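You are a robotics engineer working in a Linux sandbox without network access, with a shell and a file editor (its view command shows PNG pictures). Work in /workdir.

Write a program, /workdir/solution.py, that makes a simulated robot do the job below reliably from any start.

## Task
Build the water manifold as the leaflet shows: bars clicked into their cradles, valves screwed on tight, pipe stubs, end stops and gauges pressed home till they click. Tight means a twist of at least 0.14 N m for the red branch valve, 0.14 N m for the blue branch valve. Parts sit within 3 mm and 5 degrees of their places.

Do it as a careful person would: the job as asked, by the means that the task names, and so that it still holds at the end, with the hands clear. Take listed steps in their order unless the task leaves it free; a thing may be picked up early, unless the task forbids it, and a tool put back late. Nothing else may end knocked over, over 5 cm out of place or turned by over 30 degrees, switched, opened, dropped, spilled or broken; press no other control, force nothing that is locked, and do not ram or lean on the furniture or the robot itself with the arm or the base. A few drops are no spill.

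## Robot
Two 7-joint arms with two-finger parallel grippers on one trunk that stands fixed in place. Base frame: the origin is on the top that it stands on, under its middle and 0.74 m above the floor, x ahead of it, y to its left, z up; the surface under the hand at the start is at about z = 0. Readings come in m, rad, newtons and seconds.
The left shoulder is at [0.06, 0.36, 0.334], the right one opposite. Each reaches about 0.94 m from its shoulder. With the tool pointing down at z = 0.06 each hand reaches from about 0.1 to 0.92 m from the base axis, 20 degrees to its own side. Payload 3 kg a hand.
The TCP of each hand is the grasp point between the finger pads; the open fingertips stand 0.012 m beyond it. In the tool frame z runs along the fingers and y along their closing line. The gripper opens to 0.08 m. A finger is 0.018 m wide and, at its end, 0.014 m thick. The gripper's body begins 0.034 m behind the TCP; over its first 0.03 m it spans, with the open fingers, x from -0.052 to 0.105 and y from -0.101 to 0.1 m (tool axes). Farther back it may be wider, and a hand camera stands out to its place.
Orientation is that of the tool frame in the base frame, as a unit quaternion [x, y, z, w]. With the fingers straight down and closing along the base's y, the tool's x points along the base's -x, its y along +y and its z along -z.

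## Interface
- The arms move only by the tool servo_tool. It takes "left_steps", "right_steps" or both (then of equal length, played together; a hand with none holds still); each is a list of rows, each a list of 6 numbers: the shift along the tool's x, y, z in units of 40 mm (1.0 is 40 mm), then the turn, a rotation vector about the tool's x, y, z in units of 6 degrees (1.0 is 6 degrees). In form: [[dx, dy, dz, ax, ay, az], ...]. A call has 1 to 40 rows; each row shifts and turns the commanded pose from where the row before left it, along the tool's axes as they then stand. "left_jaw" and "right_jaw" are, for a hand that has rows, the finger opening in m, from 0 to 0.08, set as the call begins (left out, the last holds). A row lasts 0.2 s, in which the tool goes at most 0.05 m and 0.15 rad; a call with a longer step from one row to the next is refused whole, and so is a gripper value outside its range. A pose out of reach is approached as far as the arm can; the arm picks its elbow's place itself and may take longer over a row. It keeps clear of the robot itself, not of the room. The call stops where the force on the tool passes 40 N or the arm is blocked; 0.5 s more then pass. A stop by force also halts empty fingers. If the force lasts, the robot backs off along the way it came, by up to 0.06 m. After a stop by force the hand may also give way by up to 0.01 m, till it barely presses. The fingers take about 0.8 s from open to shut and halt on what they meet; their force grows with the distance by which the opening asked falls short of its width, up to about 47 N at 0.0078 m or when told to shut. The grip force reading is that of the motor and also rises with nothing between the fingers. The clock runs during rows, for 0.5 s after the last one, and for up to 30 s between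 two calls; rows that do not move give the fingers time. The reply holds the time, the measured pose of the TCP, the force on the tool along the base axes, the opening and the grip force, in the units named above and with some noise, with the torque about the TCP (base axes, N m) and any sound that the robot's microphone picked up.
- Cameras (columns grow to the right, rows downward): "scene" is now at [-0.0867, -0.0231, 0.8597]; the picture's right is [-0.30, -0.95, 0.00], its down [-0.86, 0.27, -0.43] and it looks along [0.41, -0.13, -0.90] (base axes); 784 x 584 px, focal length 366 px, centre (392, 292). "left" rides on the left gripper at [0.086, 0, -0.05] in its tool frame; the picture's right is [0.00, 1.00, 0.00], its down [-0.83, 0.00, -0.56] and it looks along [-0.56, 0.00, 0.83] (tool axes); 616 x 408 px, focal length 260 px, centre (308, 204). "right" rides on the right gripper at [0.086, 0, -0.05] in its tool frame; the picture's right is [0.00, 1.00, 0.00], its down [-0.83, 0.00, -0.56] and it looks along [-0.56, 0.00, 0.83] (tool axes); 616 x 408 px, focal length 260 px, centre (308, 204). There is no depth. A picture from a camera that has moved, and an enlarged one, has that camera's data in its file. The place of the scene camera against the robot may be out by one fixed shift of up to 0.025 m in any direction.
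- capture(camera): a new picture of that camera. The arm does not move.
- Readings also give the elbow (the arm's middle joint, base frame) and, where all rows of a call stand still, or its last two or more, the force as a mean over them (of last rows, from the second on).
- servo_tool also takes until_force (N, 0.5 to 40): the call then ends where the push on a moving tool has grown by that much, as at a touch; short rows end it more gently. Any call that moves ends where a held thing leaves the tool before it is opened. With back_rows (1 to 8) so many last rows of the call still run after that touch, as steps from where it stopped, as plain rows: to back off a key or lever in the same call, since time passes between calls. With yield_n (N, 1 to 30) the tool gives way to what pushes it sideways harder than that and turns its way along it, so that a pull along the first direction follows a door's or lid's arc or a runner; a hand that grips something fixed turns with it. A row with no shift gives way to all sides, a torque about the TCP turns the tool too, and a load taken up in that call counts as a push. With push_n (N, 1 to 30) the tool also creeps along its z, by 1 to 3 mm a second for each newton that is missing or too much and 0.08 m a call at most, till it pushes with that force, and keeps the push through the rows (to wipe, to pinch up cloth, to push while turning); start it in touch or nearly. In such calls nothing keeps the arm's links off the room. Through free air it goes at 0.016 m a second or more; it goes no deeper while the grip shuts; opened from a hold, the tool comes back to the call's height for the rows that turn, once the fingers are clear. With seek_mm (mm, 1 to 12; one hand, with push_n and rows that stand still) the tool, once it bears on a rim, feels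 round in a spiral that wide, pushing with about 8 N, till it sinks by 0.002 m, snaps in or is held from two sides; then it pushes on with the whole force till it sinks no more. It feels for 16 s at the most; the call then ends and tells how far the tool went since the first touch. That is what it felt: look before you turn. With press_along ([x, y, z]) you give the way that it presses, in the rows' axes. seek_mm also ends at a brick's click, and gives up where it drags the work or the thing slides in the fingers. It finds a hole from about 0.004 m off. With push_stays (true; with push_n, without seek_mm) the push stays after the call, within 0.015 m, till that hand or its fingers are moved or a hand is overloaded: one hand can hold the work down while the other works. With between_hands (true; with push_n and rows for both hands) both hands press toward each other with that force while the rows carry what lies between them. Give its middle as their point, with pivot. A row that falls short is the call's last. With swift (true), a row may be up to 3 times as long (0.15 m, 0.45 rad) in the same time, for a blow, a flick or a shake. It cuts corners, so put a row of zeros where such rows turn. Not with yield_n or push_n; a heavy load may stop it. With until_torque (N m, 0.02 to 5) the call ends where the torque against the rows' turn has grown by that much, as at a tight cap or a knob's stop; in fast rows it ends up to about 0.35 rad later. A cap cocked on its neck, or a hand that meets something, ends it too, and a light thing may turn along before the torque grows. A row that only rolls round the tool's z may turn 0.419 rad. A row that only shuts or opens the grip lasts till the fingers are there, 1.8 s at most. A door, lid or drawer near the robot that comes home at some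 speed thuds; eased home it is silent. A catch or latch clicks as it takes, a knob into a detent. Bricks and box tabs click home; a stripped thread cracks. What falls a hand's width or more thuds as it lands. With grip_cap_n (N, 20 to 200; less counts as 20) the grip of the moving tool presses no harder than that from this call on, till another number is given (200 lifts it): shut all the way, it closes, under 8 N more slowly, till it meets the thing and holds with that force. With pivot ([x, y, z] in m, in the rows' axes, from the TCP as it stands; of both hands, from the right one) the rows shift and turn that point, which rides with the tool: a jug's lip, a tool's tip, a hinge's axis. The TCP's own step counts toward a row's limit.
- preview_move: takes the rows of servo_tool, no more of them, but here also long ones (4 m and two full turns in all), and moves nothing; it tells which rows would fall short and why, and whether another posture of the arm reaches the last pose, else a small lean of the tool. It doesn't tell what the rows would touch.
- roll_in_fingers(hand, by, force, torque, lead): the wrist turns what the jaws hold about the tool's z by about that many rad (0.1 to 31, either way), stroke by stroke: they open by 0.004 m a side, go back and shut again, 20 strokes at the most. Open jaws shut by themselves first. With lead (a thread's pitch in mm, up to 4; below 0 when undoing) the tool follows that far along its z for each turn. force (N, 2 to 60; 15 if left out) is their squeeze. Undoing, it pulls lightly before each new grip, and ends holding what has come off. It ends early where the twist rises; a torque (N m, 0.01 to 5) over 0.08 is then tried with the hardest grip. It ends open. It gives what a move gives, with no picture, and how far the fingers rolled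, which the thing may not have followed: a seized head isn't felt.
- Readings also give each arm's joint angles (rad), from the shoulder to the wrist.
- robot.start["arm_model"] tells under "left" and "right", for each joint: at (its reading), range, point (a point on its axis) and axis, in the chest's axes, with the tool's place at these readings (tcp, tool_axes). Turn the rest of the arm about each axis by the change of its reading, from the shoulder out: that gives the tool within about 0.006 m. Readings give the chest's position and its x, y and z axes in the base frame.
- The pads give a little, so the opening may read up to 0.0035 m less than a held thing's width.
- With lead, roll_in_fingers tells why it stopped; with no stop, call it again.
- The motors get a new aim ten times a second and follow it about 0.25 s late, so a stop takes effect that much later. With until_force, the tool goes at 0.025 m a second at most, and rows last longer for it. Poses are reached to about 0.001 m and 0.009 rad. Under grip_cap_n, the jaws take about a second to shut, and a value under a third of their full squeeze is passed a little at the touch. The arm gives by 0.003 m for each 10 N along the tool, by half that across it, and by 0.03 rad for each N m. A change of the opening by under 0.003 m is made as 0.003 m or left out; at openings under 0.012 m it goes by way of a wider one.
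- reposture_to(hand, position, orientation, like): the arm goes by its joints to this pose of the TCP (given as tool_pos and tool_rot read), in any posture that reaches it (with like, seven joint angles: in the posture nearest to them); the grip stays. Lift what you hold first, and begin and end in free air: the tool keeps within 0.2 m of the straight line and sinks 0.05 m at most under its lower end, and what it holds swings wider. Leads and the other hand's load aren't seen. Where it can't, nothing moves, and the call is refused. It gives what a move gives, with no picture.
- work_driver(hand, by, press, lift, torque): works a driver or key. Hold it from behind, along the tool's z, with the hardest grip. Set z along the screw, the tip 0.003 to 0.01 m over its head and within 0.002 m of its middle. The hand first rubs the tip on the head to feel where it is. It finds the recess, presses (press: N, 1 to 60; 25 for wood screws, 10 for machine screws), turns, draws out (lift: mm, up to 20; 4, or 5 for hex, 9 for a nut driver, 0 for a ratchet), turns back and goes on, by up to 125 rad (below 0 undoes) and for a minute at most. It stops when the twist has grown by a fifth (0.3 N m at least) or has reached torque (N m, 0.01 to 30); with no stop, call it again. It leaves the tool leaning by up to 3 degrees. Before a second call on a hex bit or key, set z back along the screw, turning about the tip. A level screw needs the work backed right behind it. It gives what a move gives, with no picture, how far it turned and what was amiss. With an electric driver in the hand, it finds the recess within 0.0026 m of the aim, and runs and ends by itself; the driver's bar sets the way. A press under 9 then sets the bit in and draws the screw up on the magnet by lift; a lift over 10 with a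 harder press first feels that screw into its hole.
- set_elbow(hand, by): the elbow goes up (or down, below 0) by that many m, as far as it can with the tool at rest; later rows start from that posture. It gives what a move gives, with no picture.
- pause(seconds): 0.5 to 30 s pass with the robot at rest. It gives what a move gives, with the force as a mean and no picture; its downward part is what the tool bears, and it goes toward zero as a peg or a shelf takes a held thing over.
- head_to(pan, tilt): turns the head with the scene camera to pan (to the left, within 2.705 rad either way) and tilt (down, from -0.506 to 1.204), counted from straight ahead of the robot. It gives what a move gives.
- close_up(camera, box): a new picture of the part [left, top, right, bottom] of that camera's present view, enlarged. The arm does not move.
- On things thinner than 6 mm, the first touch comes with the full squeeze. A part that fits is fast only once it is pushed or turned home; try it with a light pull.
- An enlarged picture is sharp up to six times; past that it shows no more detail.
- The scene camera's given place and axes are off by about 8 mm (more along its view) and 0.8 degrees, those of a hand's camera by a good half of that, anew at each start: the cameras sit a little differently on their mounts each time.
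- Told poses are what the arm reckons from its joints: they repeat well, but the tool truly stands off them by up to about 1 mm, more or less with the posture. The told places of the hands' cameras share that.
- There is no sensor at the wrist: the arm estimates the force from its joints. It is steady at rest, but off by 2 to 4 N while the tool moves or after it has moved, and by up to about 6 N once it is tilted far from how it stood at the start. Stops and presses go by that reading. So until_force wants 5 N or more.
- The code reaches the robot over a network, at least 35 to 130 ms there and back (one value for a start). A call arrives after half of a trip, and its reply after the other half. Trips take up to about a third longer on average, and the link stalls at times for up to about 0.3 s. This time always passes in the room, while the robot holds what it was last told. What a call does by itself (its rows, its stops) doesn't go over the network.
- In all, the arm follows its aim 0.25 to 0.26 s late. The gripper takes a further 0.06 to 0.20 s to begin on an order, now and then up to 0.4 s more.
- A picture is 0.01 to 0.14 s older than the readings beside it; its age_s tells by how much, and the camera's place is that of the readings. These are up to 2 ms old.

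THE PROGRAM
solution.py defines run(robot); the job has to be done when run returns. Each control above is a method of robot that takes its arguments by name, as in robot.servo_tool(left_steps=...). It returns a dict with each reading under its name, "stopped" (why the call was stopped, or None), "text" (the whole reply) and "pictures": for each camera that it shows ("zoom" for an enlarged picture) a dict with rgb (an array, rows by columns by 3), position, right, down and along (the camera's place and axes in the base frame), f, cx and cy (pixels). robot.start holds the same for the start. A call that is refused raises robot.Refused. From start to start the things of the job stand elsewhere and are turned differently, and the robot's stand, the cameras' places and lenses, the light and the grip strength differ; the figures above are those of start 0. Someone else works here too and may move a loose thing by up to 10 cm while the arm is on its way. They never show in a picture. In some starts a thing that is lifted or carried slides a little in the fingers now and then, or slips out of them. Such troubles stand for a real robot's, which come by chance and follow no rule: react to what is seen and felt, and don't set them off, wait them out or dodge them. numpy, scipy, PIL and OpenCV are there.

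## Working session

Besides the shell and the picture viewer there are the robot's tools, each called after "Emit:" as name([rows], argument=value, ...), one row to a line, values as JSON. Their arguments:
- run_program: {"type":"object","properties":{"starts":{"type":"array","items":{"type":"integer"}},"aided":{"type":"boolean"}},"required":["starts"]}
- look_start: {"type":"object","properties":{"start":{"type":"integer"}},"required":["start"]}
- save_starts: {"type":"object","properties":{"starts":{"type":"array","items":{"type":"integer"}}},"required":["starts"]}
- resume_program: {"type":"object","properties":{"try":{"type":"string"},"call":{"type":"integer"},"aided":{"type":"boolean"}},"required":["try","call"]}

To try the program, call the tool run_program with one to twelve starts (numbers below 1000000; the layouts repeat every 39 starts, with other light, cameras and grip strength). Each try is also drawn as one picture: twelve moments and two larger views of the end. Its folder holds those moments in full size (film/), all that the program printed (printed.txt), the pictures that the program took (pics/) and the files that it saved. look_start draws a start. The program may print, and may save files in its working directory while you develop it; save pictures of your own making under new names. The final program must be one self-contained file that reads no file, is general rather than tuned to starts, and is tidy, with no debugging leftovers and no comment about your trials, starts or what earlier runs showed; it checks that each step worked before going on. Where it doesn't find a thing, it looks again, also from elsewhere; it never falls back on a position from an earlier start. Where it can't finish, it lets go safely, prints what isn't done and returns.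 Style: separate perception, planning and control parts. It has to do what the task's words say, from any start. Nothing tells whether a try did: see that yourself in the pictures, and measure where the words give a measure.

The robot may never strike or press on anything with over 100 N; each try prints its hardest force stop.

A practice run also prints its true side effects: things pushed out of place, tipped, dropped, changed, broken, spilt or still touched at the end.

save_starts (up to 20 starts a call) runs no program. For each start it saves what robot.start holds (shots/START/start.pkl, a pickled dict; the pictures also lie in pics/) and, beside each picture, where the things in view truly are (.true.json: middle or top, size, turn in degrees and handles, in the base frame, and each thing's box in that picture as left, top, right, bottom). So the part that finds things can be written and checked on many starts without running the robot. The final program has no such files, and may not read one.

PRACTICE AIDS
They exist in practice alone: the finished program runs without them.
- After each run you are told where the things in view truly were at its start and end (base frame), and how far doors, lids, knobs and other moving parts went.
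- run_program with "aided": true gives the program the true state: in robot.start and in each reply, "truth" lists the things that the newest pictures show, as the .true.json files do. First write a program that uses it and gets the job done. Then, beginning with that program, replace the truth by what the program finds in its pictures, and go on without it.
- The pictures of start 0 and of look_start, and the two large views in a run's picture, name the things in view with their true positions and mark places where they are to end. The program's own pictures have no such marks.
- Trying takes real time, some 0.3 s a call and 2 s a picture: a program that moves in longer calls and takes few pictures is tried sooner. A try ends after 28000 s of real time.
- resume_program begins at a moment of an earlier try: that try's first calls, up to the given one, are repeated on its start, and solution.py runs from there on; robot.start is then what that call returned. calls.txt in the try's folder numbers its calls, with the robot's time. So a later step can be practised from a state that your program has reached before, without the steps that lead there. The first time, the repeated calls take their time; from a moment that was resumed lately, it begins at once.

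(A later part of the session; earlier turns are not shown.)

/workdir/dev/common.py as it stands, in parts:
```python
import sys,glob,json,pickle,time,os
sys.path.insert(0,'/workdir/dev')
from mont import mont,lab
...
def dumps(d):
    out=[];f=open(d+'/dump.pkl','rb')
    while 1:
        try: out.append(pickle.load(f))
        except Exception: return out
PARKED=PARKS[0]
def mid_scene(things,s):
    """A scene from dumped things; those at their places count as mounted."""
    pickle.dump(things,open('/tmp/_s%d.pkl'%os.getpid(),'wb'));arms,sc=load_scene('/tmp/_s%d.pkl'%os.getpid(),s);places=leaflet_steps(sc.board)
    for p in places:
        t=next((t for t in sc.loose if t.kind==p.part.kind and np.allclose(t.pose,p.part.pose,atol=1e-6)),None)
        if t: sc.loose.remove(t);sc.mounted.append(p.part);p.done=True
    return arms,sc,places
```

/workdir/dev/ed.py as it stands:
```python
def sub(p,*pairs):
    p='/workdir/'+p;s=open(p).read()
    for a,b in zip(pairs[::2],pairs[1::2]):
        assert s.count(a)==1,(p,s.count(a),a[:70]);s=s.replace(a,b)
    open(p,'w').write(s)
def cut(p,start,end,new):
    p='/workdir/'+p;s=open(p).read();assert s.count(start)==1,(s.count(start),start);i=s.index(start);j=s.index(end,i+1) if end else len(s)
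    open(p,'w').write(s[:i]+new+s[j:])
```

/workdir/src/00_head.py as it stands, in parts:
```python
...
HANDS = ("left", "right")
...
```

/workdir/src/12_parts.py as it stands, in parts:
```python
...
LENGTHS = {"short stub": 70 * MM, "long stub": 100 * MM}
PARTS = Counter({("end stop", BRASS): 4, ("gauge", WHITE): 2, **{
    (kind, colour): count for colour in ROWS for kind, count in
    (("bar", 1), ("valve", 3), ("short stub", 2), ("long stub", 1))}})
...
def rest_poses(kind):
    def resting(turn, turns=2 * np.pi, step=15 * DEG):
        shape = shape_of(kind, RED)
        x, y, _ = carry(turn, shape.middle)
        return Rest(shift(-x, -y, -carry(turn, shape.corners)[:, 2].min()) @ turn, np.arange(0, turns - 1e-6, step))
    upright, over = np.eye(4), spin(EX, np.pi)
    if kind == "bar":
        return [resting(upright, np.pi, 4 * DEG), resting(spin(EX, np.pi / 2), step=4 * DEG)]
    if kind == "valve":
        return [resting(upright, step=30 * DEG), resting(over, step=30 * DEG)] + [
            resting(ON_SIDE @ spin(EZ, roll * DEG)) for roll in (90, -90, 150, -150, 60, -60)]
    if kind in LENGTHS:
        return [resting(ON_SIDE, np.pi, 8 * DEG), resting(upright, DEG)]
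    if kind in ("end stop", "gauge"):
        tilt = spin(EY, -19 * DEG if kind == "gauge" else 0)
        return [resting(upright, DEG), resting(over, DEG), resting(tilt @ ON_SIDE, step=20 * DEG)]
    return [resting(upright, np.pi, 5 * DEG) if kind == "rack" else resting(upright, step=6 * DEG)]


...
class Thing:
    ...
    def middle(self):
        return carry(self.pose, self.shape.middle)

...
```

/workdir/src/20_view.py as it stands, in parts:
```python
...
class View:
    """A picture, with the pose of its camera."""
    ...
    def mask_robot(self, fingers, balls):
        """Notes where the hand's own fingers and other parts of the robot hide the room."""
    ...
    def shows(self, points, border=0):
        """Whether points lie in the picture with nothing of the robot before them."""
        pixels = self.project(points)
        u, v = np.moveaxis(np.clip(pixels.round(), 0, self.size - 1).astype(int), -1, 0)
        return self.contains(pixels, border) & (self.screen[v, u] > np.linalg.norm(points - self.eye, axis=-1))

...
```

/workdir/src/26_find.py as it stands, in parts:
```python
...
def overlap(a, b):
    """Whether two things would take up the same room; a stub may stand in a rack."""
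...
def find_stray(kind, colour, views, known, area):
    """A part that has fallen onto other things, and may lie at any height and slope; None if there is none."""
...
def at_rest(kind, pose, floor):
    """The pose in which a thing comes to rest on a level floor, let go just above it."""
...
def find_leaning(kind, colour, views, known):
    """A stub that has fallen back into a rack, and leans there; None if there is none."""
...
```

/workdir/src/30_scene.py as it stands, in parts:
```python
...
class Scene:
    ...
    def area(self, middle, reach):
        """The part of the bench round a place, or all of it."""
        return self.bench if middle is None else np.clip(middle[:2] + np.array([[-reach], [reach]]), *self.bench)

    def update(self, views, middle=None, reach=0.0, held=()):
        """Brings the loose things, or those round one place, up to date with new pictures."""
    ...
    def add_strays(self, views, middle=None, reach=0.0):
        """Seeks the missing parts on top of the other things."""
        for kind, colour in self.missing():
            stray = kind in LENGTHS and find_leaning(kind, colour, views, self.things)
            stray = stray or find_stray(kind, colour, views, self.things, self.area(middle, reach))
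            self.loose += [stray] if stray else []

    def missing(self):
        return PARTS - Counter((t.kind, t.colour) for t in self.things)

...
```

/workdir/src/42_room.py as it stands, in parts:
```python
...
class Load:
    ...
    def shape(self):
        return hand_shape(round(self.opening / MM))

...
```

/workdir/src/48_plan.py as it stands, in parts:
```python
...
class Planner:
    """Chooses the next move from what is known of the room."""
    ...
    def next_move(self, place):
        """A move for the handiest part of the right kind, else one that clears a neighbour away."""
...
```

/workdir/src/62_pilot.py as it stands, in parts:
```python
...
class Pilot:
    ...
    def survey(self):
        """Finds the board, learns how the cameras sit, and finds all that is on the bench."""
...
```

View /workdir/runs/045_start73/o1209_upd.jpg

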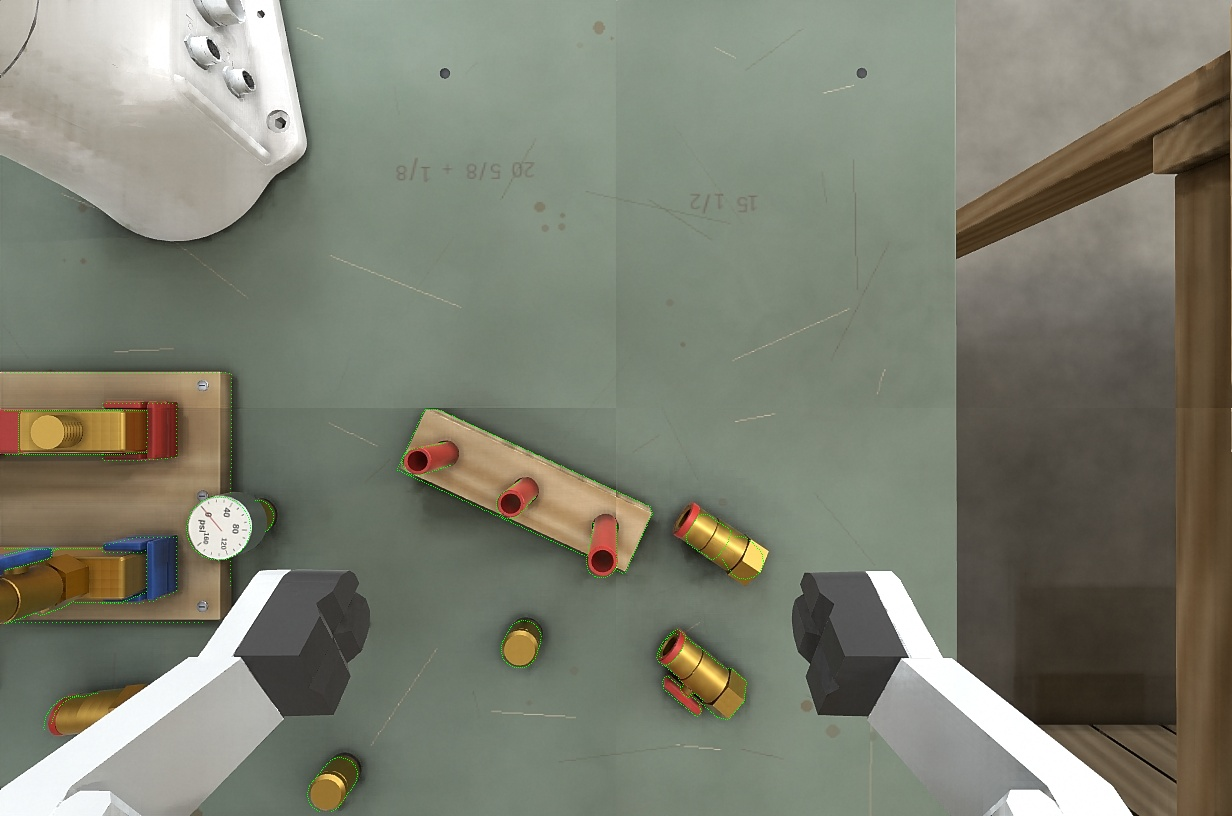

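View /workdir/runs/045_start73/o1715_upd.jpg

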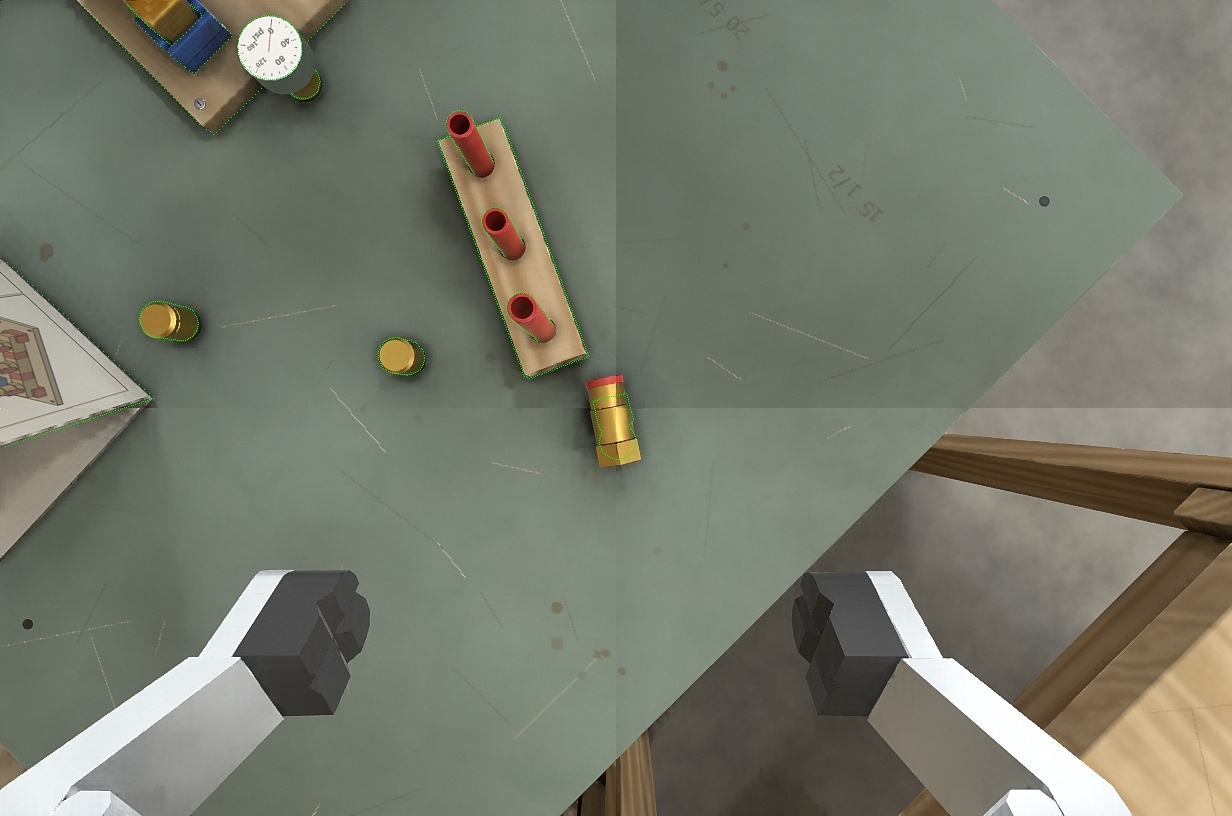

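```bash
cd /workdir && sed -n 1,110p src/12_parts.py; sed -n 1,95p src/26_find.py; sed -n 260,285p src/26_find.py
```

```text
# ======================================================================================
# The things of the job
# ======================================================================================

ROWS = {RED: -47.3 * MM, BLUE: 47.3 * MM}  # the bars' places across the board
BOARD_TOP, CRADLE_FLOOR = 12 * MM, 20 * MM
STUD_PITCH = 80 * MM
BAR_TOP, STUD_TOP, VALVE_TOP = 28 * MM, 40 * MM, 58 * MM
# A valve's neck has eight sides and its foot six; each has a corner at the lever.
NECK_FLATS, FOOT_FLATS = 45 * DEG, 60 * DEG
NECK_WIDTH = 22.9 * MM  # across its flats, as the gripper reads it
RACK_HOLES, RACK_FLOOR, RACK_TOP = (-60 * MM, 0.0, 60 * MM), 5 * MM, 25 * MM
LENGTHS = {"short stub": 70 * MM, "long stub": 100 * MM}
PARTS = Counter({("end stop", BRASS): 4, ("gauge", WHITE): 2, **{
    (kind, colour): count for colour in ROWS for kind, count in
    (("bar", 1), ("valve", 3), ("short stub", 2), ("long stub", 1))}})
ROUND = ("short stub", "long stub", "end stop", "gauge")
ON_SIDE = spin(EY, np.pi / 2)  # lays a thing's z along x


def board_shape():
    solids = [box(WOOD, (-88.3, 88.3), (-150, 150), (0, 12))]
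    for (colour, x), end in itertools.product(ROWS.items(), (1, -1)):
        at = shift(x / MM)
        solids += [box(colour, (-19, 19), (end * 90.8, end * 120.4), (12, 19.5), at),
                   box(colour, (-19, 19), (end * 116, end * 120.4), (19.5, 30.3), at)]
        solids += [box(colour, (side * 14.8, side * 19), (end * 90.8, end * 116), (19.5, 35), at) for side in (1, -1)]
    return Shape(solids, 5 * MM)


def bar_shape(colour):
    ends = (-114, -50, -30, 30, 50, 114)
    corner = ((14, 11.5), (13.3, 13.3), (11.5, 14))
    section = [(side * y, 14 + up * z) for y, z in corner for side in (1, -1) for up in (1, -1)]
    solids = [Solid(colour if k % 2 else BRASS, [(x, y, z) for x in ends[k:k + 2] for y, z in section])
              for k in range(5)]
    return Shape(solids + [rod(BRASS, 10.25, 28, 40, 16, shift(x)) for x in (-80, 0, 80)])


def valve_shape(colour):
    """The lever stands out along x."""
    return Shape([rod(BRASS, 16.17, 0, 14, 6), rod(BRASS, 12.9, 14, 39), rod(BRASS, 12, 39, 53.3),
                  rod(colour, 12.6, 53.3, 58), rod(BRASS, 9.6, 57, 58.1),
                  rod(ANY, 8, 57.5, 58.2, 12), rod(ANY, 10.5, -0.05, 1, 12),
                  rod(BRASS, 4.2, 12, 18, 8, shift(z=28) @ ON_SIDE),
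                  Solid(colour, [(x, y * (5 - cut), 28 + z * (15.3 - cut)) for x, cut in
                                 ((18, 1.2), (19.3, 0), (22.9, 0), (24.2, 1.2)) for y in (1, -1) for z in (1, -1)])])


def socket():
    """The open end of an end stop or a gauge: its dark ring, its rim and its bore."""
    return [rod(ANY, 12.4, 0, 3.5), rod(BRASS, 12, -0.03, 0.5), rod(BRASS, 8, -0.06, 0.5, 12)]


def leaflet_shape():
    """The card, which faces -x, and the room that its easel takes."""
    card = box(WHITE, (0, 1), (-214, 214), (0, 306), shift(z=2) @ spin(EY, 30 * DEG))
    easel = Solid(ANY, [(x, y, z) for x, z in ((2, 0), (155, 265), (170, 0)) for y in (-212, 212)])
    return Shape([card, easel], 8 * MM)


def arm_foot_shape():
    """The fixed foot of an arm with the column above it, a little larger than it is."""
    plate = [(x, side * y, z) for x, y in ((78, 20), (60, 55), (10, 83), (-60, 100), (-160, 66))
             for side in (1, -1) for z in (0, 25)]
    hood = lathe(ANY, [(74, 0), (74, 60), (64, 145)], 16).corners / MM
    back = [(-130, 55, 115), (-130, -55, 115)]
    return Shape([Solid(ANY, np.r_[plate, hood, back]), rod(ANY, 63, 145, 250, 16)], 7 * MM)


def mast_shape():
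    """The post of the scene camera, with room for its head."""
    neck = Solid(ANY, [(x, y, z) for front, z in ((42, 70), (16, 220)) for x in (-170, front) for y in (-40, 40)])
    return Shape([rod(ANY, 54, 0, 70, 12), neck, box(ANY, (-170, 20), (-40, 40), (220, 700)),
                  box(ANY, (-200, 40), (-130, 130), (700, 960))], 12 * MM)


@functools.cache
def shape_of(kind, colour):
    if kind in LENGTHS:
        length = LENGTHS[kind] / MM
        bores = [rod(ANY, 6, -0.02, 1, 12), rod(ANY, 6, length - 1, length + 0.02, 12)]
        return Shape([rod(colour, 8, 0, length)] + bores, 3 * MM)
    return {"board": board_shape,
            "leaflet": leaflet_shape,
            "arm foot": arm_foot_shape,
            "mast": mast_shape,
            "clutter": lambda: Shape([box(ANY, (-60, 840), (-950, 950), (105, 110))], 25 * MM),
            "back of the bench": lambda: Shape([Solid(ANY, [(x, y, z) for y in (-620, 620) for x, z in
                                                            ((500, 110), (590, 275), (840, 275))])], 25 * MM),
            "bar": lambda: bar_shape(colour),
            "valve": lambda: valve_shape(colour),
            "rack": lambda: Shape([box(WOOD, (-85.3, 85.3), (-22.8, 22.8), (0, 24.5))]),
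            "end stop": lambda: Shape(socket() + [lathe(BRASS, [(12.3, 3.5), (12.4, 22.5), (10.2, 25)])]),
            "gauge": lambda: Shape(socket() + [rod(BRASS, 12.2, 3.5, 25), rod(GREY, 19.5, 24.9, 26),
                                               rod(ANY, 20.9, 25, 39), rod(WHITE, 20.5, 39, 40)])}[kind]()


@dataclass
class Rest:
    """A way to rest on the bench, with the turns in which it is worth trying."""
    pose: np.ndarray
    yaws: np.ndarray


@functools.cache
def rest_poses(kind):
    def resting(turn, turns=2 * np.pi, step=15 * DEG):


# ======================================================================================
# Perception: finding things
# ======================================================================================

# By how much a new guess must outdo what was seen before.
TRUST = {"end stop": 1.4}


class Sheet:
    """A view laid flat on a level just above the bench, for matching stencils of the parts."""
    CELL, LEVEL, PAD = 2 * MM, 0.02, 130

    def __init__(self, view, area, known, see_through=False):
        self.eye, self.origin = view.eye, np.asarray(area[0]) - self.PAD * self.CELL
        x, y = np.meshgrid(*(np.arange(a, b, self.CELL) for a, b in zip(*area)))
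        points = np.stack([x, y, np.full_like(x, self.LEVEL)], -1)
        share = view.sample(view.project(points)) * (view.shows(points) & view.steep(points))[..., None]
        self.share = np.pad(share, ((self.PAD, self.PAD), (self.PAD, self.PAD), (0, 0)))
        for thing in known:
            self.blank(thing, see_through and thing.kind != "leaflet")

    def cells(self, points):
        """Where points appear on the sheet."""
        ray = points - self.eye
        on_level = self.eye + ray * (self.LEVEL - self.eye[2]) / np.minimum(ray[..., 2:], -0.01)
        return (on_level[..., :2] - self.origin) / self.CELL

    def blank(self, thing, own_colours=False):
        """Wipes a thing off the sheet, or only the colours that it may show itself."""
        shown = {WOOD: [], BRASS: [BRASS, WHITE], RED: [RED, BRASS], BLUE: [BLUE, WHITE]} if own_colours else {}
        for solid in thing.shape.solids:
            ring = cv2.convexHull(self.cells(carry(thing.pose, solid.corners)).round().astype(np.int32))
            mask = np.zeros(self.share.shape[:2], np.uint8)
            cv2.fillConvexPoly(mask, ring, 1)
            cv2.polylines(mask, [ring], True, 1, 2)
            self.share[mask > 0] *= ~np.isin(range(7), shown.get(solid.colour, range(7)))

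    def stencil(self, shape, pose, colours):
        """Weights for each colour, with a rim that should not show it, and the corner cell."""
        corners = [carry(pose, s.corners) for s in shape.solids]
        cells = [self.cells(c) for c in corners]
        low = np.concatenate(cells).min(0).astype(int) - 4
        size = np.concatenate(cells).max(0).astype(int) + 5 - low
        label = np.zeros(size[::-1] * 2, np.uint8)
        for k in np.argsort([-np.linalg.norm(c.mean(0) - self.eye) for c in corners]):
            ring = cv2.convexHull((cells[k] - low + 0.25).astype(np.float32) * 2)
            cv2.fillConvexPoly(label, (ring * 16).astype(np.int32), int(shape.colours[k]), shift=4)
        rim = cv2.dilate(label, np.ones((11, 11))).astype(bool) & ~cv2.dilate(label, np.ones((3, 3))).astype(bool)
        weights = np.stack([TELLING[c] * (label == c) - 0.6 / len(colours) * rim for c in colours], -1)
        return cv2.resize(weights.astype(np.float32), size.tolist(), interpolation=cv2.INTER_AREA), low

    def matches(self, kind, colour, rests, low, high):
        """For each way of resting, the best place with the middle between two cells: (gain, thing, rest)."""
        shape = shape_of(kind, colour)
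        colours = [c for c in set(shape.colours) if TELLING[c] > 0]
        middle = (low + high) // 2
        place = self.origin + middle * self.CELL
        x0, y0 = np.maximum(low - self.PAD, 0)
        evidence = (self.share[y0:high[1] + self.PAD, x0:high[0] + self.PAD] @ LIKENESS[colours].T).clip(-1, 1)
        found = []
        for rest in rests:
            best = (0.0, None, rest)
            for yaw in rest.yaws:
                pose = shift(*place) @ spin(EZ, yaw) @ rest.pose
                weights, corner = self.stencil(shape, pose, colours)
                x, y = corner + low - middle - (x0, y0)
                width, height = weights.shape[1::-1] + high - low
                window = evidence[max(y, 0):y + height, max(x, 0):x + width]
                if window.shape[:2] == (height, width):
                    _, score, _, at = cv2.minMaxLoc(cv2.matchTemplate(window, weights, cv2.TM_CCORR))
                    gain = score - 0.35 * np.abs(weights).sum()
                    if gain > best[0]:
                        best = (gain, Thing(kind, colour, shift(*(at + low - middle) * self.CELL) @ pose), rest)
            if best[1]:
                found.append(best)
        return found

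    def blobs(self, colours):
        """Patches of these colours: first cell, last cell, and the area of each colour (m2)."""
        mask = (self.share[..., colours].sum(-1) > 0.5).astype(np.uint8)
        for cleaning in (cv2.MORPH_CLOSE, cv2.MORPH_OPEN):
            mask = cv2.morphologyEx(mask, cleaning, np.ones((3, 3)))
        count, labels, stats, _ = cv2.connectedComponentsWithStats(mask)
        for k in range(1, count):
            x, y, w, h, cells = stats[k]
            if cells >= 40:
                inside = cv2.dilate((labels[y - 3:y + h + 3, x - 3:x + w + 3] == k).astype(np.uint8), np.ones((7, 7)))
                areas = self.share[y - 3:y + h + 3, x - 3:x + w + 3][inside > 0].sum(0) * self.CELL ** 2
                yield np.array([x, y]), np.array([x + w, y + h]), areas

    def guesses(self, kinds):
        """Explains the sheet's coloured patches by things of these kinds: lists of rivals, the best first."""
        colours = list({c for kind in kinds for c in shape_of(*kind).colours if c < GREY})
            return board
    return None


def find_stray(kind, colour, views, known, area):
    """A part that has fallen onto other things, and may lie at any height and slope; None if there is none."""
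    def fitness(thing):
        score, size, _ = agreement(thing, views, known)
        return (score - 0.2) * size
    starts, rated = [], []
    for view in views:
        for guess in itertools.chain(*Sheet(view, area, known, see_through=True).guesses([(kind, colour)])):
            ray = (view.eye - guess.middle) / (view.eye - guess.middle)[2]
            higher = [Thing(kind, colour, shift(*height * ray) @ guess.pose) for height in np.arange(0, 0.1, 0.012)]
            starts.append(max(((fitness(t), t) for t in higher), key=lambda r: r[0]))
    for _, start in sorted(starts, key=lambda r: -r[0])[:6]:
        across = unit(np.cross(start.pose[:3, 0] if kind == "bar" else start.axis, EZ) + 1e-6 * EX)
        for slope in np.array([0, 1, -1]) * (10 if kind == "bar" else 35) * DEG:
            thing = Thing(kind, colour, spin(across, slope, start.middle) @ start.pose)
            support = fit_freely(thing, views, known)
            if support > 0.3 and thing.points[:, 2].min() > -4 * MM:
                rated.append((support * merit(thing, views, known, 0.5), thing))
    return next(iter(choose(rated, known)), None)


def at_rest(kind, pose, floor):
```

Emit:
save_starts(starts=[73])

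```text
shots/73: start.pkl, pics/000_scene.true.json, pics/000_right.true.json, pics/000_left.true.json
```

```bash
cd /workdir && sed -n 1,60p src/20_view.py; cat > dev/t_lever73.py <<'E'
from t_plan import *
d='/workdir/runs/045_start73';st=pickle.load(open('/workdir/shots/73/start.pkl','rb'))['pictures']['left']
def view(n,tag,spec):
    im=cv2.imread('%s/o%04d_%s.jpg'%(d,n,tag));b,g,r=[im[...,k].astype(int) for k in range(3)]
    im=cv2.inpaint(im,cv2.dilate(((g-np.maximum(r,b)>45)).astype('u1'),np.ones((2,2))),2,cv2.INPAINT_TELEA)
    k=im.shape[1]//616;p=dict(st,rgb=np.ascontiguousarray(im[...,::-1]),f=st['f']*k,cx=st['cx']*k,cy=st['cy']*k)
    nums,pose,cast,fingers,balls=spec;v=View(p,pose,cast);v.mask_robot(fingers,balls);return v
for D in dumps(d):
    tag,n,specs,things,extra=D
    if tag=='update' and n in(1209,1412,1695,1715) or tag=='stray' and n in (1774,1833,1893):
        v=view(n,'upd' if tag=='update' else 'stray',specs[0]);arms,sc,places=mid_scene(things,73)
        if not v.shows(np.array([.344,.75,.02])): print(n,'not shown');continue
        t0=time.time();sc.update([v],np.array([.344,.75,0]),0.1)
        print(n,round(time.time()-t0),[(str(t),(t.middle*1e3).round(),t.pose[2,:3].round(2)) for t in sc.loose if np.linalg.norm(t.middle[:2]-(.344,.75))<.05])
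        if n==1715:
            post={h:PARKED for h in HANDS};P=Planner(arms,sc,post.get);place=next(p for p in places if not p.done)
            for k in range(5):
                m=P.next_move(place)
                if not m: print('none');break
                print('  ',m.hand,m.way,m.thing,(m.thing.middle*1e3).round(),m.grasp.width,(m.target[:3,3]*1e3).round(),m.target[2,:3].round(2),round(m.cost,1))
                if m.way=='mount': break
                m.thing.pose=at_rest(m.thing.kind,m.target,0)
E
timeout 280 python3 dev/t_lever73.py; python3 - <<'E'
import sys;sys.path.insert(0,'/workdir/dev')
from ed import sub
sub('src/12_parts.py','for roll in (90, -90, 150, -150, 60, -60)]','for roll in (90, -90, 150, -150, 60, -60, 0)]')
E
echo after; timeout 280 python3 dev/t_lever73.py
```

```text
# ======================================================================================
# Perception: pictures
# ======================================================================================

BENCH_CHROMA = np.array([-0.113, -0.064])  # the grey-green top in white light


def soft(x):
    return np.clip(0.5 + x, 0, 1)


def chroma(rgb):
    """Log ratios of red and blue to green, and the smoothed picture."""
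    smooth = cv2.GaussianBlur(rgb.astype(np.float32), (0, 0), 0.8)
    log = np.log(smooth + 6)
    return log[..., ::2] - log[..., 1:2], smooth


def colour_cast(views, middle):
    """How far off its usual chroma some views show the bench top, which is most of what lies round a place."""
    x, y = np.meshgrid(np.linspace(-0.2, 0.2, 40), np.linspace(-0.42, 0.42, 80))
    points, seen = np.stack([x + middle[0], y + middle[1], 0 * x], -1), []
    for view in views:
        u, v = view.project(points[view.shows(points) & view.steep(points)]).round().astype(int).T
        seen.append(chroma(view.rgb)[0][v, u])
    seen = np.concatenate(seen)
    off = np.linalg.norm(seen - np.median(seen, 0), axis=1)
    return np.median(seen[off <= np.median(off)], 0) - BENCH_CHROMA


def classify(rgb, cast):
    """The share of each colour class in each pixel; glare may be brass as well as wood."""
    ratios, smooth = chroma(rgb)
    (r, b), level = np.moveaxis(ratios - np.float32(cast), -1, 0), smooth.mean(-1) + 6
    glare = soft((smooth[..., :2].min(-1) - 228) / 20)
    share = np.zeros((7,) + r.shape, np.float32)
    rest = np.ones_like(r)
    for colour, evidence in ((RED, (r + 0.3 * b - 0.32) / 0.16), (BLUE, (b - 0.5 * r - 0.36) / 0.2),
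                             (BRASS, (0.5 * r - b - 0.45 * np.maximum(r, 0) - 0.43) / 0.1),
                             (BENCH, (-r - 0.6 * b - 0.07 - 0.4 * glare) / 0.06), (WOOD, (r - b - 0.17) / 0.1)):
        share[colour] = rest * soft(evidence)
        rest = rest - share[colour]
    share[BRASS] += glare * share[WOOD]
    small = [cv2.resize(m, None, fx=0.125, fy=0.125, interpolation=cv2.INTER_AREA)
             for m in (share[BENCH] * level, share[BENCH])]
    lit, weight = (cv2.GaussianBlur(m, (0, 0), len(m) / 8) + 0.02 * m.mean() for m in small)
    bench = cv2.resize((lit + 0.01) / (weight + 1e-4), r.shape[::-1])
    share[WHITE] = rest * np.maximum(soft((level / bench - 1.2) / 0.4), glare)
    share[GREY] = rest - share[WHITE]
    return share


class View:
    """A picture, with the pose of its camera."""

    def __init__(self, picture, pose, cast):
        self.pose = pose
        self.f, self.centre = picture["f"], np.array([picture["cx"], picture["cy"]]) - 0.5
1209 1 [('end stop', array([357., 771.,  12.]), array([-1.,  0.,  0.])), ('end stop', array([343., 746.,  12.]), array([-1.,  0.,  0.]))]
1412 1 [('red valve', array([337., 746.,  14.]), array([-0., -1.,  0.]))]
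1695 1 [('end stop', array([367., 781.,  12.]), array([-1.,  0.,  0.]))]
1715 0 []
none
1774 1 [('end stop', array([359., 777.,  13.]), array([0., 0., 1.]))]
1833 1 [('end stop', array([355., 771.,  13.]), array([0., 0., 1.])), ('end stop', array([340., 745.,  12.]), array([-1.,  0.,  0.]))]
1893 1 [('end stop', array([354., 769.,  13.]), array([0., 0., 1.]))]
after
1209 1 [('red valve', array([343., 750.,  20.]), array([-1.,  0.,  0.]))]
1412 1 [('red valve', array([337., 746.,  14.]), array([-0., -1.,  0.]))]
1695 0 [('red valve', array([343., 750.,  20.]), array([-1.,  0.,  0.]))]
1715 0 [('red valve', array([344., 750.,  20.]), array([-1.,  0.,  0.]))]
   left carry red valve [344. 750.  20.] 0.031 [194. 760.  24.] [-1.  0.  0.] 4.8
   left carry red valve [180. 735.  20.] 0.024 [180. 739.   0.] [0. 0. 1.] 7.3
   left mount red valve [180. 735.  29.] 0.024 [268. 330.  48.] [0. 0. 1.] 8.7
1774 0 [('red valve', array([344., 749.,  20.]), array([-1.,  0.,  0.]))]
1833 0 [('red valve', array([344., 747.,  20.]), array([-1.,  0.,  0.]))]
1893 0 [('red valve', array([344., 747.,  20.]), array([-1.,  0.,  0.]))]
```

```bash
cd /workdir && python3 - <<'E'
import sys;sys.path.insert(0,'/workdir/dev')
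from ed import sub
sub('src/30_scene.py','''        """Seeks the missing parts on top of the other things."""
        for kind, colour in self.missing():
            stray = kind in LENGTHS and find_leaning(kind, colour, views, self.things)
            stray = stray or find_stray(kind, colour, views, self.things, self.area(middle, reach))
            self.loose += [stray] if stray else []
''','''        """Seeks the missing parts on top of the other things, and among those of which too many have been seen."""
        for kind, colour in self.missing():
            counts = Counter((t.kind, t.colour) for t in self.things)
            doubted = [t for t in self.loose if 0 < PARTS[t.kind, t.colour] < counts[t.kind, t.colour]]
            known = [t for t in self.things if t not in doubted]
            stray = kind in LENGTHS and find_leaning(kind, colour, views, known)
            stray = stray or find_stray(kind, colour, views, known, self.area(middle, reach))
            if stray:
                self.loose = [t for t in self.loose if t not in doubted or not overlap(t, stray)] + [stray]
''')
E
cat > dev/t_lever73b.py <<'E'
exec(open('/workdir/dev/t_lever73.py').read().split('for D in dumps')[0])
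if len(sys.argv)>1: rest_poses('valve').pop()
for D in dumps(d):
    tag,n,specs,things,extra=D
    if tag=='stray' and n in (1209,1715,1774,1833,1893):
        v=view(n,'stray',specs[0]);arms,sc,places=mid_scene(things,73)
        t0=time.time();sc.add_strays([v],*extra)
        print(n,round(time.time()-t0),[(str(t),(t.middle*1e3).round(),t.pose[2,:3].round(2)) for t in sc.loose if np.linalg.norm(t.middle[:2]-(.344,.75))<.05],len(sc.loose),dict(sc.missing()))
E
timeout 200 python3 dev/t_lever73b.py old; timeout 200 python3 dev/t_lever73b.py; ls runs/*/survey.pkl 2>/dev/null | wc -l; ls v | head -5; cat dev/t_sur2.py; ls runs/04*/pics 2>/dev/null | head
```

```text
1209 1 [('end stop', array([343., 746.,  12.]), array([-1.,  0.,  0.])), ('end stop', array([357., 769.,  13.]), array([0., 0., 1.]))] 18 {('valve', 3): 1}
1715 1 [('end stop', array([352., 763.,  13.]), array([0., 0., 1.])), ('end stop', array([339., 745.,  12.]), array([-1.,  0.,  0.]))] 16 {('valve', 3): 1}
1774 1 [('red valve', array([349., 753.,  15.]), array([-0.51,  0.86,  0.01]))] 15 {}
1833 1 [('red valve', array([346., 745.,  22.]), array([-0.6 ,  0.8 , -0.01]))] 15 {}
1893 1 [('red valve', array([345., 739.,  29.]), array([-0.35,  0.94, -0.01]))] 15 {}
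1209 0 [('red valve', array([345., 751.,  18.]), array([-1.  ,  0.07, -0.06]))] 17 {}
1715 0 [('red valve', array([344., 750.,  25.]), array([-1.  , -0.03, -0.04]))] 15 {}
1774 1 [('red valve', array([345., 752.,  17.]), array([-1.  , -0.03,  0.02]))] 15 {}
1833 1 [('red valve', array([343., 745.,  23.]), array([-0.99, -0.12, -0.  ]))] 15 {}
1893 1 [('red valve', array([344., 746.,  21.]), array([-0.99,  0.13, -0.01]))] 15 {}
28
a.jpg
a.png
a.txt
ap.png
ap1.png
from common import *
for d in sys.argv[1:]:
    s=int(d.split('start')[1]);R=[r for r in dumps(d) if r[0]=='update'];rec=R[0]
    arms,sc,places=mid_scene(rec[3],s);views=[view_of(d,x) for x in rec[2]];t0=time.time();sc.update(views);t1=time.time()
    old=[Thing(*t) for t in R[1][3]] if len(R)>1 else []
    diff=[(str(t),(t.middle*1e3).round()) for t in sc.loose if not any(o.kind==t.kind and np.linalg.norm(o.middle-t.middle)<.003 and abs(o.axis@t.axis)>.98 for o in old)]
    print(d[-11:],len(sc.loose),dict(sc.missing()),'%.0fs'%(t1-t0),'odd caps',[(str(t),t.axis.round(1)) for t in sc.loose if t.kind in('end stop','gauge') and t.axis[2]<.9],'diff',diff,flush=True)
```

```bash
cd /workdir && ls -la runs/*/survey.pkl | awk '{print $5,$9}' | head -30; ls dev; grep -l load_survey dev/*.py | head; sed -n 60,132p src/20_view.py
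```

```text
11265 runs/007_start0/survey.pkl
11412 runs/007_start21/survey.pkl
9814 runs/008_start0/survey.pkl
9817 runs/008_start1/survey.pkl
9816 runs/008_start10/survey.pkl
9805 runs/008_start11/survey.pkl
9795 runs/008_start2/survey.pkl
9805 runs/008_start3/survey.pkl
9800 runs/008_start4/survey.pkl
9809 runs/008_start5/survey.pkl
9799 runs/008_start6/survey.pkl
9811 runs/008_start7/survey.pkl
9815 runs/008_start8/survey.pkl
9819 runs/008_start9/survey.pkl
5926618 runs/024_start0/survey.pkl
5363550 runs/024_start1/survey.pkl
6537141 runs/024_start2/survey.pkl
5165604 runs/024_start3/survey.pkl
5018962 runs/024_start4/survey.pkl
6298686 runs/024_start5/survey.pkl
13470428 runs/025_start10/survey.pkl
14724980 runs/025_start11/survey.pkl
15299899 runs/025_start12/survey.pkl
14607210 runs/025_start13/survey.pkl
15353560 runs/025_start6/survey.pkl
13773166 runs/025_start7/survey.pkl
13667097 runs/025_start8/survey.pkl
14022232 runs/025_start9/survey.pkl
cl.py
colstat.py
common.py
e1.py
e2.py
e3.py
e4.py
e5.py
e6.py
e7.py
ed.py
es_data.py
es_data2.py
lg.py
lib0.py
lim.py
lint.py
m1.py
m2.py
m3.py
m4.py
measure.py
mk.sh
mkt.sh
mont.py
ortho.py
p1.py
p2.py
p3.py
p4.py
q1.py
q2.py
q3.py
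q4.py
show.py
sumry.py
t_33.py
t_ap.py
t_ap2.py
t_ap3.py
t_ap4.py
t_balls.py
t_bar.py
t_bar2.py
t_c.py
t_cal.py
t_cls.py
t_col.py
t_dbg.py
t_dbg2.py
t_es.py
t_es2.py
t_es3.py
t_es4.py
t_es5.py
t_es6.py
t_es7.py
t_es8.py
t_es9.py
t_find.py
t_fing.py
t_fing2.py
t_g.py
t_g2.py
t_hb.py
t_hem61.py
t_hold.py
t_hold2.py
t_kin.py
t_lever73.py
t_lever73b.py
t_mc.py
t_miss.py
t_oct.py
t_plan.py
t_plan2.py
t_pr.py
t_press.py
t_rack.py
t_restart.py
t_rk.py
t_round.py
t_rs.py
t_rs2.py
t_slips.py
t_slow.py
t_sq.py
t_stub.py
t_sur.py
t_sur2.py
t_tight.py
t_up.py
t_upd.py
t_vh.py
t_why.py
t_x.py
t_x42.py
t_yaw.py
t_yaw2.py
tab.py
trace.py
x0.py
x1.py
x2.py
x3.py
x4.py
x_drop.py
x_redo.py
dev/common.py
dev/t_find.py
dev/t_rack.py
        self.f, self.centre = picture["f"], np.array([picture["cx"], picture["cy"]]) - 0.5
        self.rgb = picture["rgb"]
        self.share = (255 * classify(self.rgb, cast)).clip(0, 255).round().astype(np.uint8)
        self.size = np.array(self.rgb.shape[1::-1])
        self.screen = np.full(self.rgb.shape[:2], np.inf, np.float32)

    @property
    def eye(self):
        return self.pose[:3, 3]

    def local(self, points):
        return (np.asarray(points) - self.eye) @ self.pose[:3, :3]

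    def project(self, points):
        p = self.local(points)
        return p[..., :2] / np.maximum(p[..., 2:], 0.005) * self.f + self.centre

    def rays(self, pixels):
        xy = (np.asarray(pixels) - self.centre) / self.f
        return unit(np.concatenate([xy, np.ones_like(xy[..., :1])], -1) @ self.pose[:3, :3].T)

    def contains(self, pixels, border=0):
        return ((pixels >= border) & (pixels <= self.size - 1 - border)).all(-1)

    def mask_robot(self, fingers, balls):
        """Notes where the hand's own fingers and other parts of the robot hide the room."""
        self.screen[:] = np.inf
        depths = self.local(balls[:, :3])[:, 2]
        for k in np.argsort(-depths):
            if depths[k] > balls[k, 3] + 0.02:
                cv2.circle(self.screen, self.project(balls[k, :3]).astype(int).tolist(),
                           int(balls[k, 3] * self.f / depths[k]), float(np.linalg.norm(balls[k, :3] - self.eye)), -1)
        for corners in fingers:
            ring = cv2.convexHull(self.project(corners).astype(np.int32))
            cv2.fillConvexPoly(self.screen, ring, 0.0)
            cv2.polylines(self.screen, [ring], True, 0.0, int(0.03 * self.f))

    def shows(self, points, border=0):
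        """Whether points lie in the picture with nothing of the robot before them."""
        pixels = self.project(points)
        u, v = np.moveaxis(np.clip(pixels.round(), 0, self.size - 1).astype(int), -1, 0)
        return self.contains(pixels, border) & (self.screen[v, u] > np.linalg.norm(points - self.eye, axis=-1))

    def steep(self, points, least=0.4):
        """Whether the camera looks down on points steeply enough to tell where they lie."""
        return unit(self.eye - points)[..., 2] > least

    def true_to_colour(self, thing):
        """Whether a thing is seen from high enough for its colours to count; at a flat angle they fade."""
        return self.steep(thing.middle, 0.62)

    def sample(self, pixels):
        """Colour shares at an array (n x m x 2) of pixel places."""
        where = np.ascontiguousarray(pixels, np.float32)
        return np.stack([cv2.remap(layer, where, None, cv2.INTER_LINEAR, borderMode=cv2.BORDER_REPLICATE)
                         for layer in self.share], -1) / np.float32(255)

    def trace(self, pixels, things):
        """What each pixel meets first: distance, index of the thing (-1: none), solid, colour."""
        rays = self.rays(pixels)
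        depth = np.full(len(rays), np.inf)
        owner, solid = np.full((2, len(rays)), -1)
        colour = np.full(len(rays), BENCH)
        for k, thing in enumerate(things):
            to_middle = thing.middle - self.eye
            near = np.flatnonzero(to_middle @ to_middle - (rays @ to_middle) ** 2 < thing.shape.radius ** 2)
            if len(near):
                t = thing.shape.hit(carry(inverse(thing.pose), self.eye), rays[near] @ thing.pose[:3, :3])
                first = t.min(1) < depth[near]
                near, t = near[first], t[first]
                depth[near], owner[near], solid[near] = t.min(1), k, t.argmin(1)
                colour[near] = thing.shape.colours[solid[near]]
        return depth, owner, solid, colour
```

```bash
cd /workdir && python3 - <<'E'
import pickle
D=pickle.load(open('/workdir/runs/025_start6/survey.pkl','rb'))
print(D.keys());print({k:type(v) for k,v in D.items()});print([len(l) for l in D['shots']['left']],D['shots']['left'][0][0][0].keys(),D['shots']['left'][0][0][1])
E
grep -n "class Camera" -A62 src/24_fit.py src/30_scene.py | cut -d- -f3-; grep -n "class Shot" -A8 src/*.py | cut -d- -f3-; sed -n 1,58p src/30_scene.py | grep -n "def " ; head -20 dev/t_find.py
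```

```text
dict_keys(['shots', 'start', 'board', 'on_tool'])
{'shots': <class 'dict'>, 'start': <class 'dict'>, 'board': <class 'numpy.ndarray'>, 'on_tool': <class 'dict'>}
[4, 4] dict_keys(['position', 'right', 'down', 'along', 'f', 'cx', 'cy', 'age_s', 'rgb']) 0.08
src/30_scene.py:7:class Camera:
    """A hand camera, with what has been learnt of its pose on the tool and of its colours."""

    def __init__(self, picture, tool):
        axes = Rotation.from_matrix(np.transpose([picture["right"], picture["down"], picture["along"]]))
        self.on_tool, self.cast = inverse(tool) @ frame(axes.as_matrix(), picture["position"]), np.zeros(2)

    def view(self, shot):
        view = View(shot.picture, shot.tool @ self.on_tool, self.cast)
        fingers = hand_shape(round(shot.opening / MM)).solids[:4]
        view.mask_robot([carry(shot.tool, finger.corners) for finger in fingers], shot.balls)
        return view

    def calibrate(self, far, near, board):
        """Learns from fine shots of the bench and near shots of the board; gives the views of the former."""
        self.cast = colour_cast(map(self.view, far), board.middle)
        opening = np.mean([shot.opening for shot in far])
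        self.on_tool = fit_to_fingers([shot.picture for shot in far], opening, self.on_tool)
        views = [self.view(shot) for shot in far + near]
        self.on_tool = fit_to_board(views, board, self.on_tool)
        return views[:len(far)]

    def overhead(self, place, yaws):
        """Tool poses that hold the camera at a place, looking straight down."""
        return frame(rot(EZ, yaws) @ np.diag([1.0, -1.0, -1.0]), place) @ inverse(self.on_tool)


@dataclass
class Shot:
    """A picture, with the pose and the opening of its hand, and the balls that cover the arms."""
    picture: dict
    tool: np.ndarray
    opening: float
    balls: np.ndarray


class Scene:
    """The things in the room: fixed ones, loose ones, and those mounted on the board."""

    def __init__(self, feet):
        self.fixed = [Thing("mast", ANY, np.eye(4))] + [Thing("arm foot", ANY, frame(p=foot)) for foot in feet]
        self.unseen = [Thing(kind, ANY, np.eye(4)) for kind in ("clutter", "back of the bench")]
        self.board, self.loose, self.mounted = None, [], []
        self.bench = np.array([(-0.06, -0.42), (0.8, 0.42)])

    @property
    def things(self):
        return self.fixed + self.mounted + self.loose

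    def set_board(self, board):
        self.board = board
        self.fixed.append(board)
        self.bench = board.pose[:2, 3] + np.array([(-0.375, -0.675), (0.515, 0.675)])

    def area(self, middle, reach):
        """The part of the bench round a place, or all of it."""
        return self.bench if middle is None else np.clip(middle[:2] + np.array([[-reach], [reach]]), *self.bench)

    def update(self, views, middle=None, reach=0.0, held=()):
        """Brings the loose things, or those round one place, up to date with new pictures."""
        def known():
            return self.things + list(held)

src/30_scene.py:35:class Shot:
    """A picture, with the pose and the opening of its hand, and the balls that cover the arms."""
    picture: dict
    tool: np.ndarray
    opening: float
    balls: np.ndarray


class Scene:
10:    def __init__(self, picture, tool):
14:    def view(self, shot):
20:    def calibrate(self, far, near, board):
29:    def overhead(self, place, yaws):
46:    def __init__(self, feet):
53:    def things(self):
56:    def set_board(self, board):
from common import *
def build(d):
    D,shots,cams=load_survey(d)
    sc=Scene([(0.06,.36,0),(0.06,-.36,0)]);W=[];N=[]
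    for h in HANDS:
        c=cams[h];wide,near=shots[h];c.cast=colour_cast([x.picture for x in wide+near])
        vs=[c.view(x) for x in near+wide];board=Thing('board',WOOD,D['board'].copy())
        c.mount=calibrate(vs,board,sc.fixed);W+=vs[len(near):];N+=vs[:len(near)]
    sc.set_board(board);sc.set_leaflet(find_leaflet(W,board))
    return sc,W,N,D
def check(sc,s):
    for t in truth_of(s):
        kind=kind_of(t['name'])
        d,b=min([(np.linalg.norm(k.middle-t['centre']),k) for k in sc.loose if k.kind==kind]or[(9,None)],key=lambda a:a[0])
        if d>0.006 or abs(np.degrees(np.arccos(b.axis[2].clip(-1,1)))-t['tilt'])>15: print('   BAD',t['name'],t['centre'],t['tilt'],round(d,3))
if __name__=='__main__':
  ims=[]
  for d in sys.argv[1:]:
    s=int(d.split('start')[1]);t0=time.time();sc,W,N,D=build(d);t1=time.time()
    sc.update(W)
```

```bash
cd /workdir && python3 dev/lint.py; wc -l src/*.py; ls runs | tail -15; cat dev/mkt.sh
```

```text
   124 src/00_head.py
    83 src/10_solids.py
   170 src/12_parts.py
   132 src/20_view.py
   210 src/24_fit.py
   377 src/26_find.py
   105 src/30_scene.py
   142 src/40_kin.py
   180 src/42_room.py
    66 src/44_station.py
   137 src/46_grasp.py
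   343 src/48_plan.py
   169 src/60_body.py
   137 src/62_pilot.py
   409 src/70_skills.py
   173 src/80_job.py
  2957 total
044_start86
044_start88
044_start91
045_start48
045_start53
045_start55
045_start58
045_start64
045_start65
045_start70
045_start72
045_start73
045_start74
045_start77
045_start78
#!/bin/bash
# traced build; optional extra file
cd /workdir; cat src/*.py dev/trace.py $1 > solution.py; python3 -m pyflakes solution.py 2>/dev/null | head; python3 -c "import ast;ast.parse(open('solution.py').read())"
```

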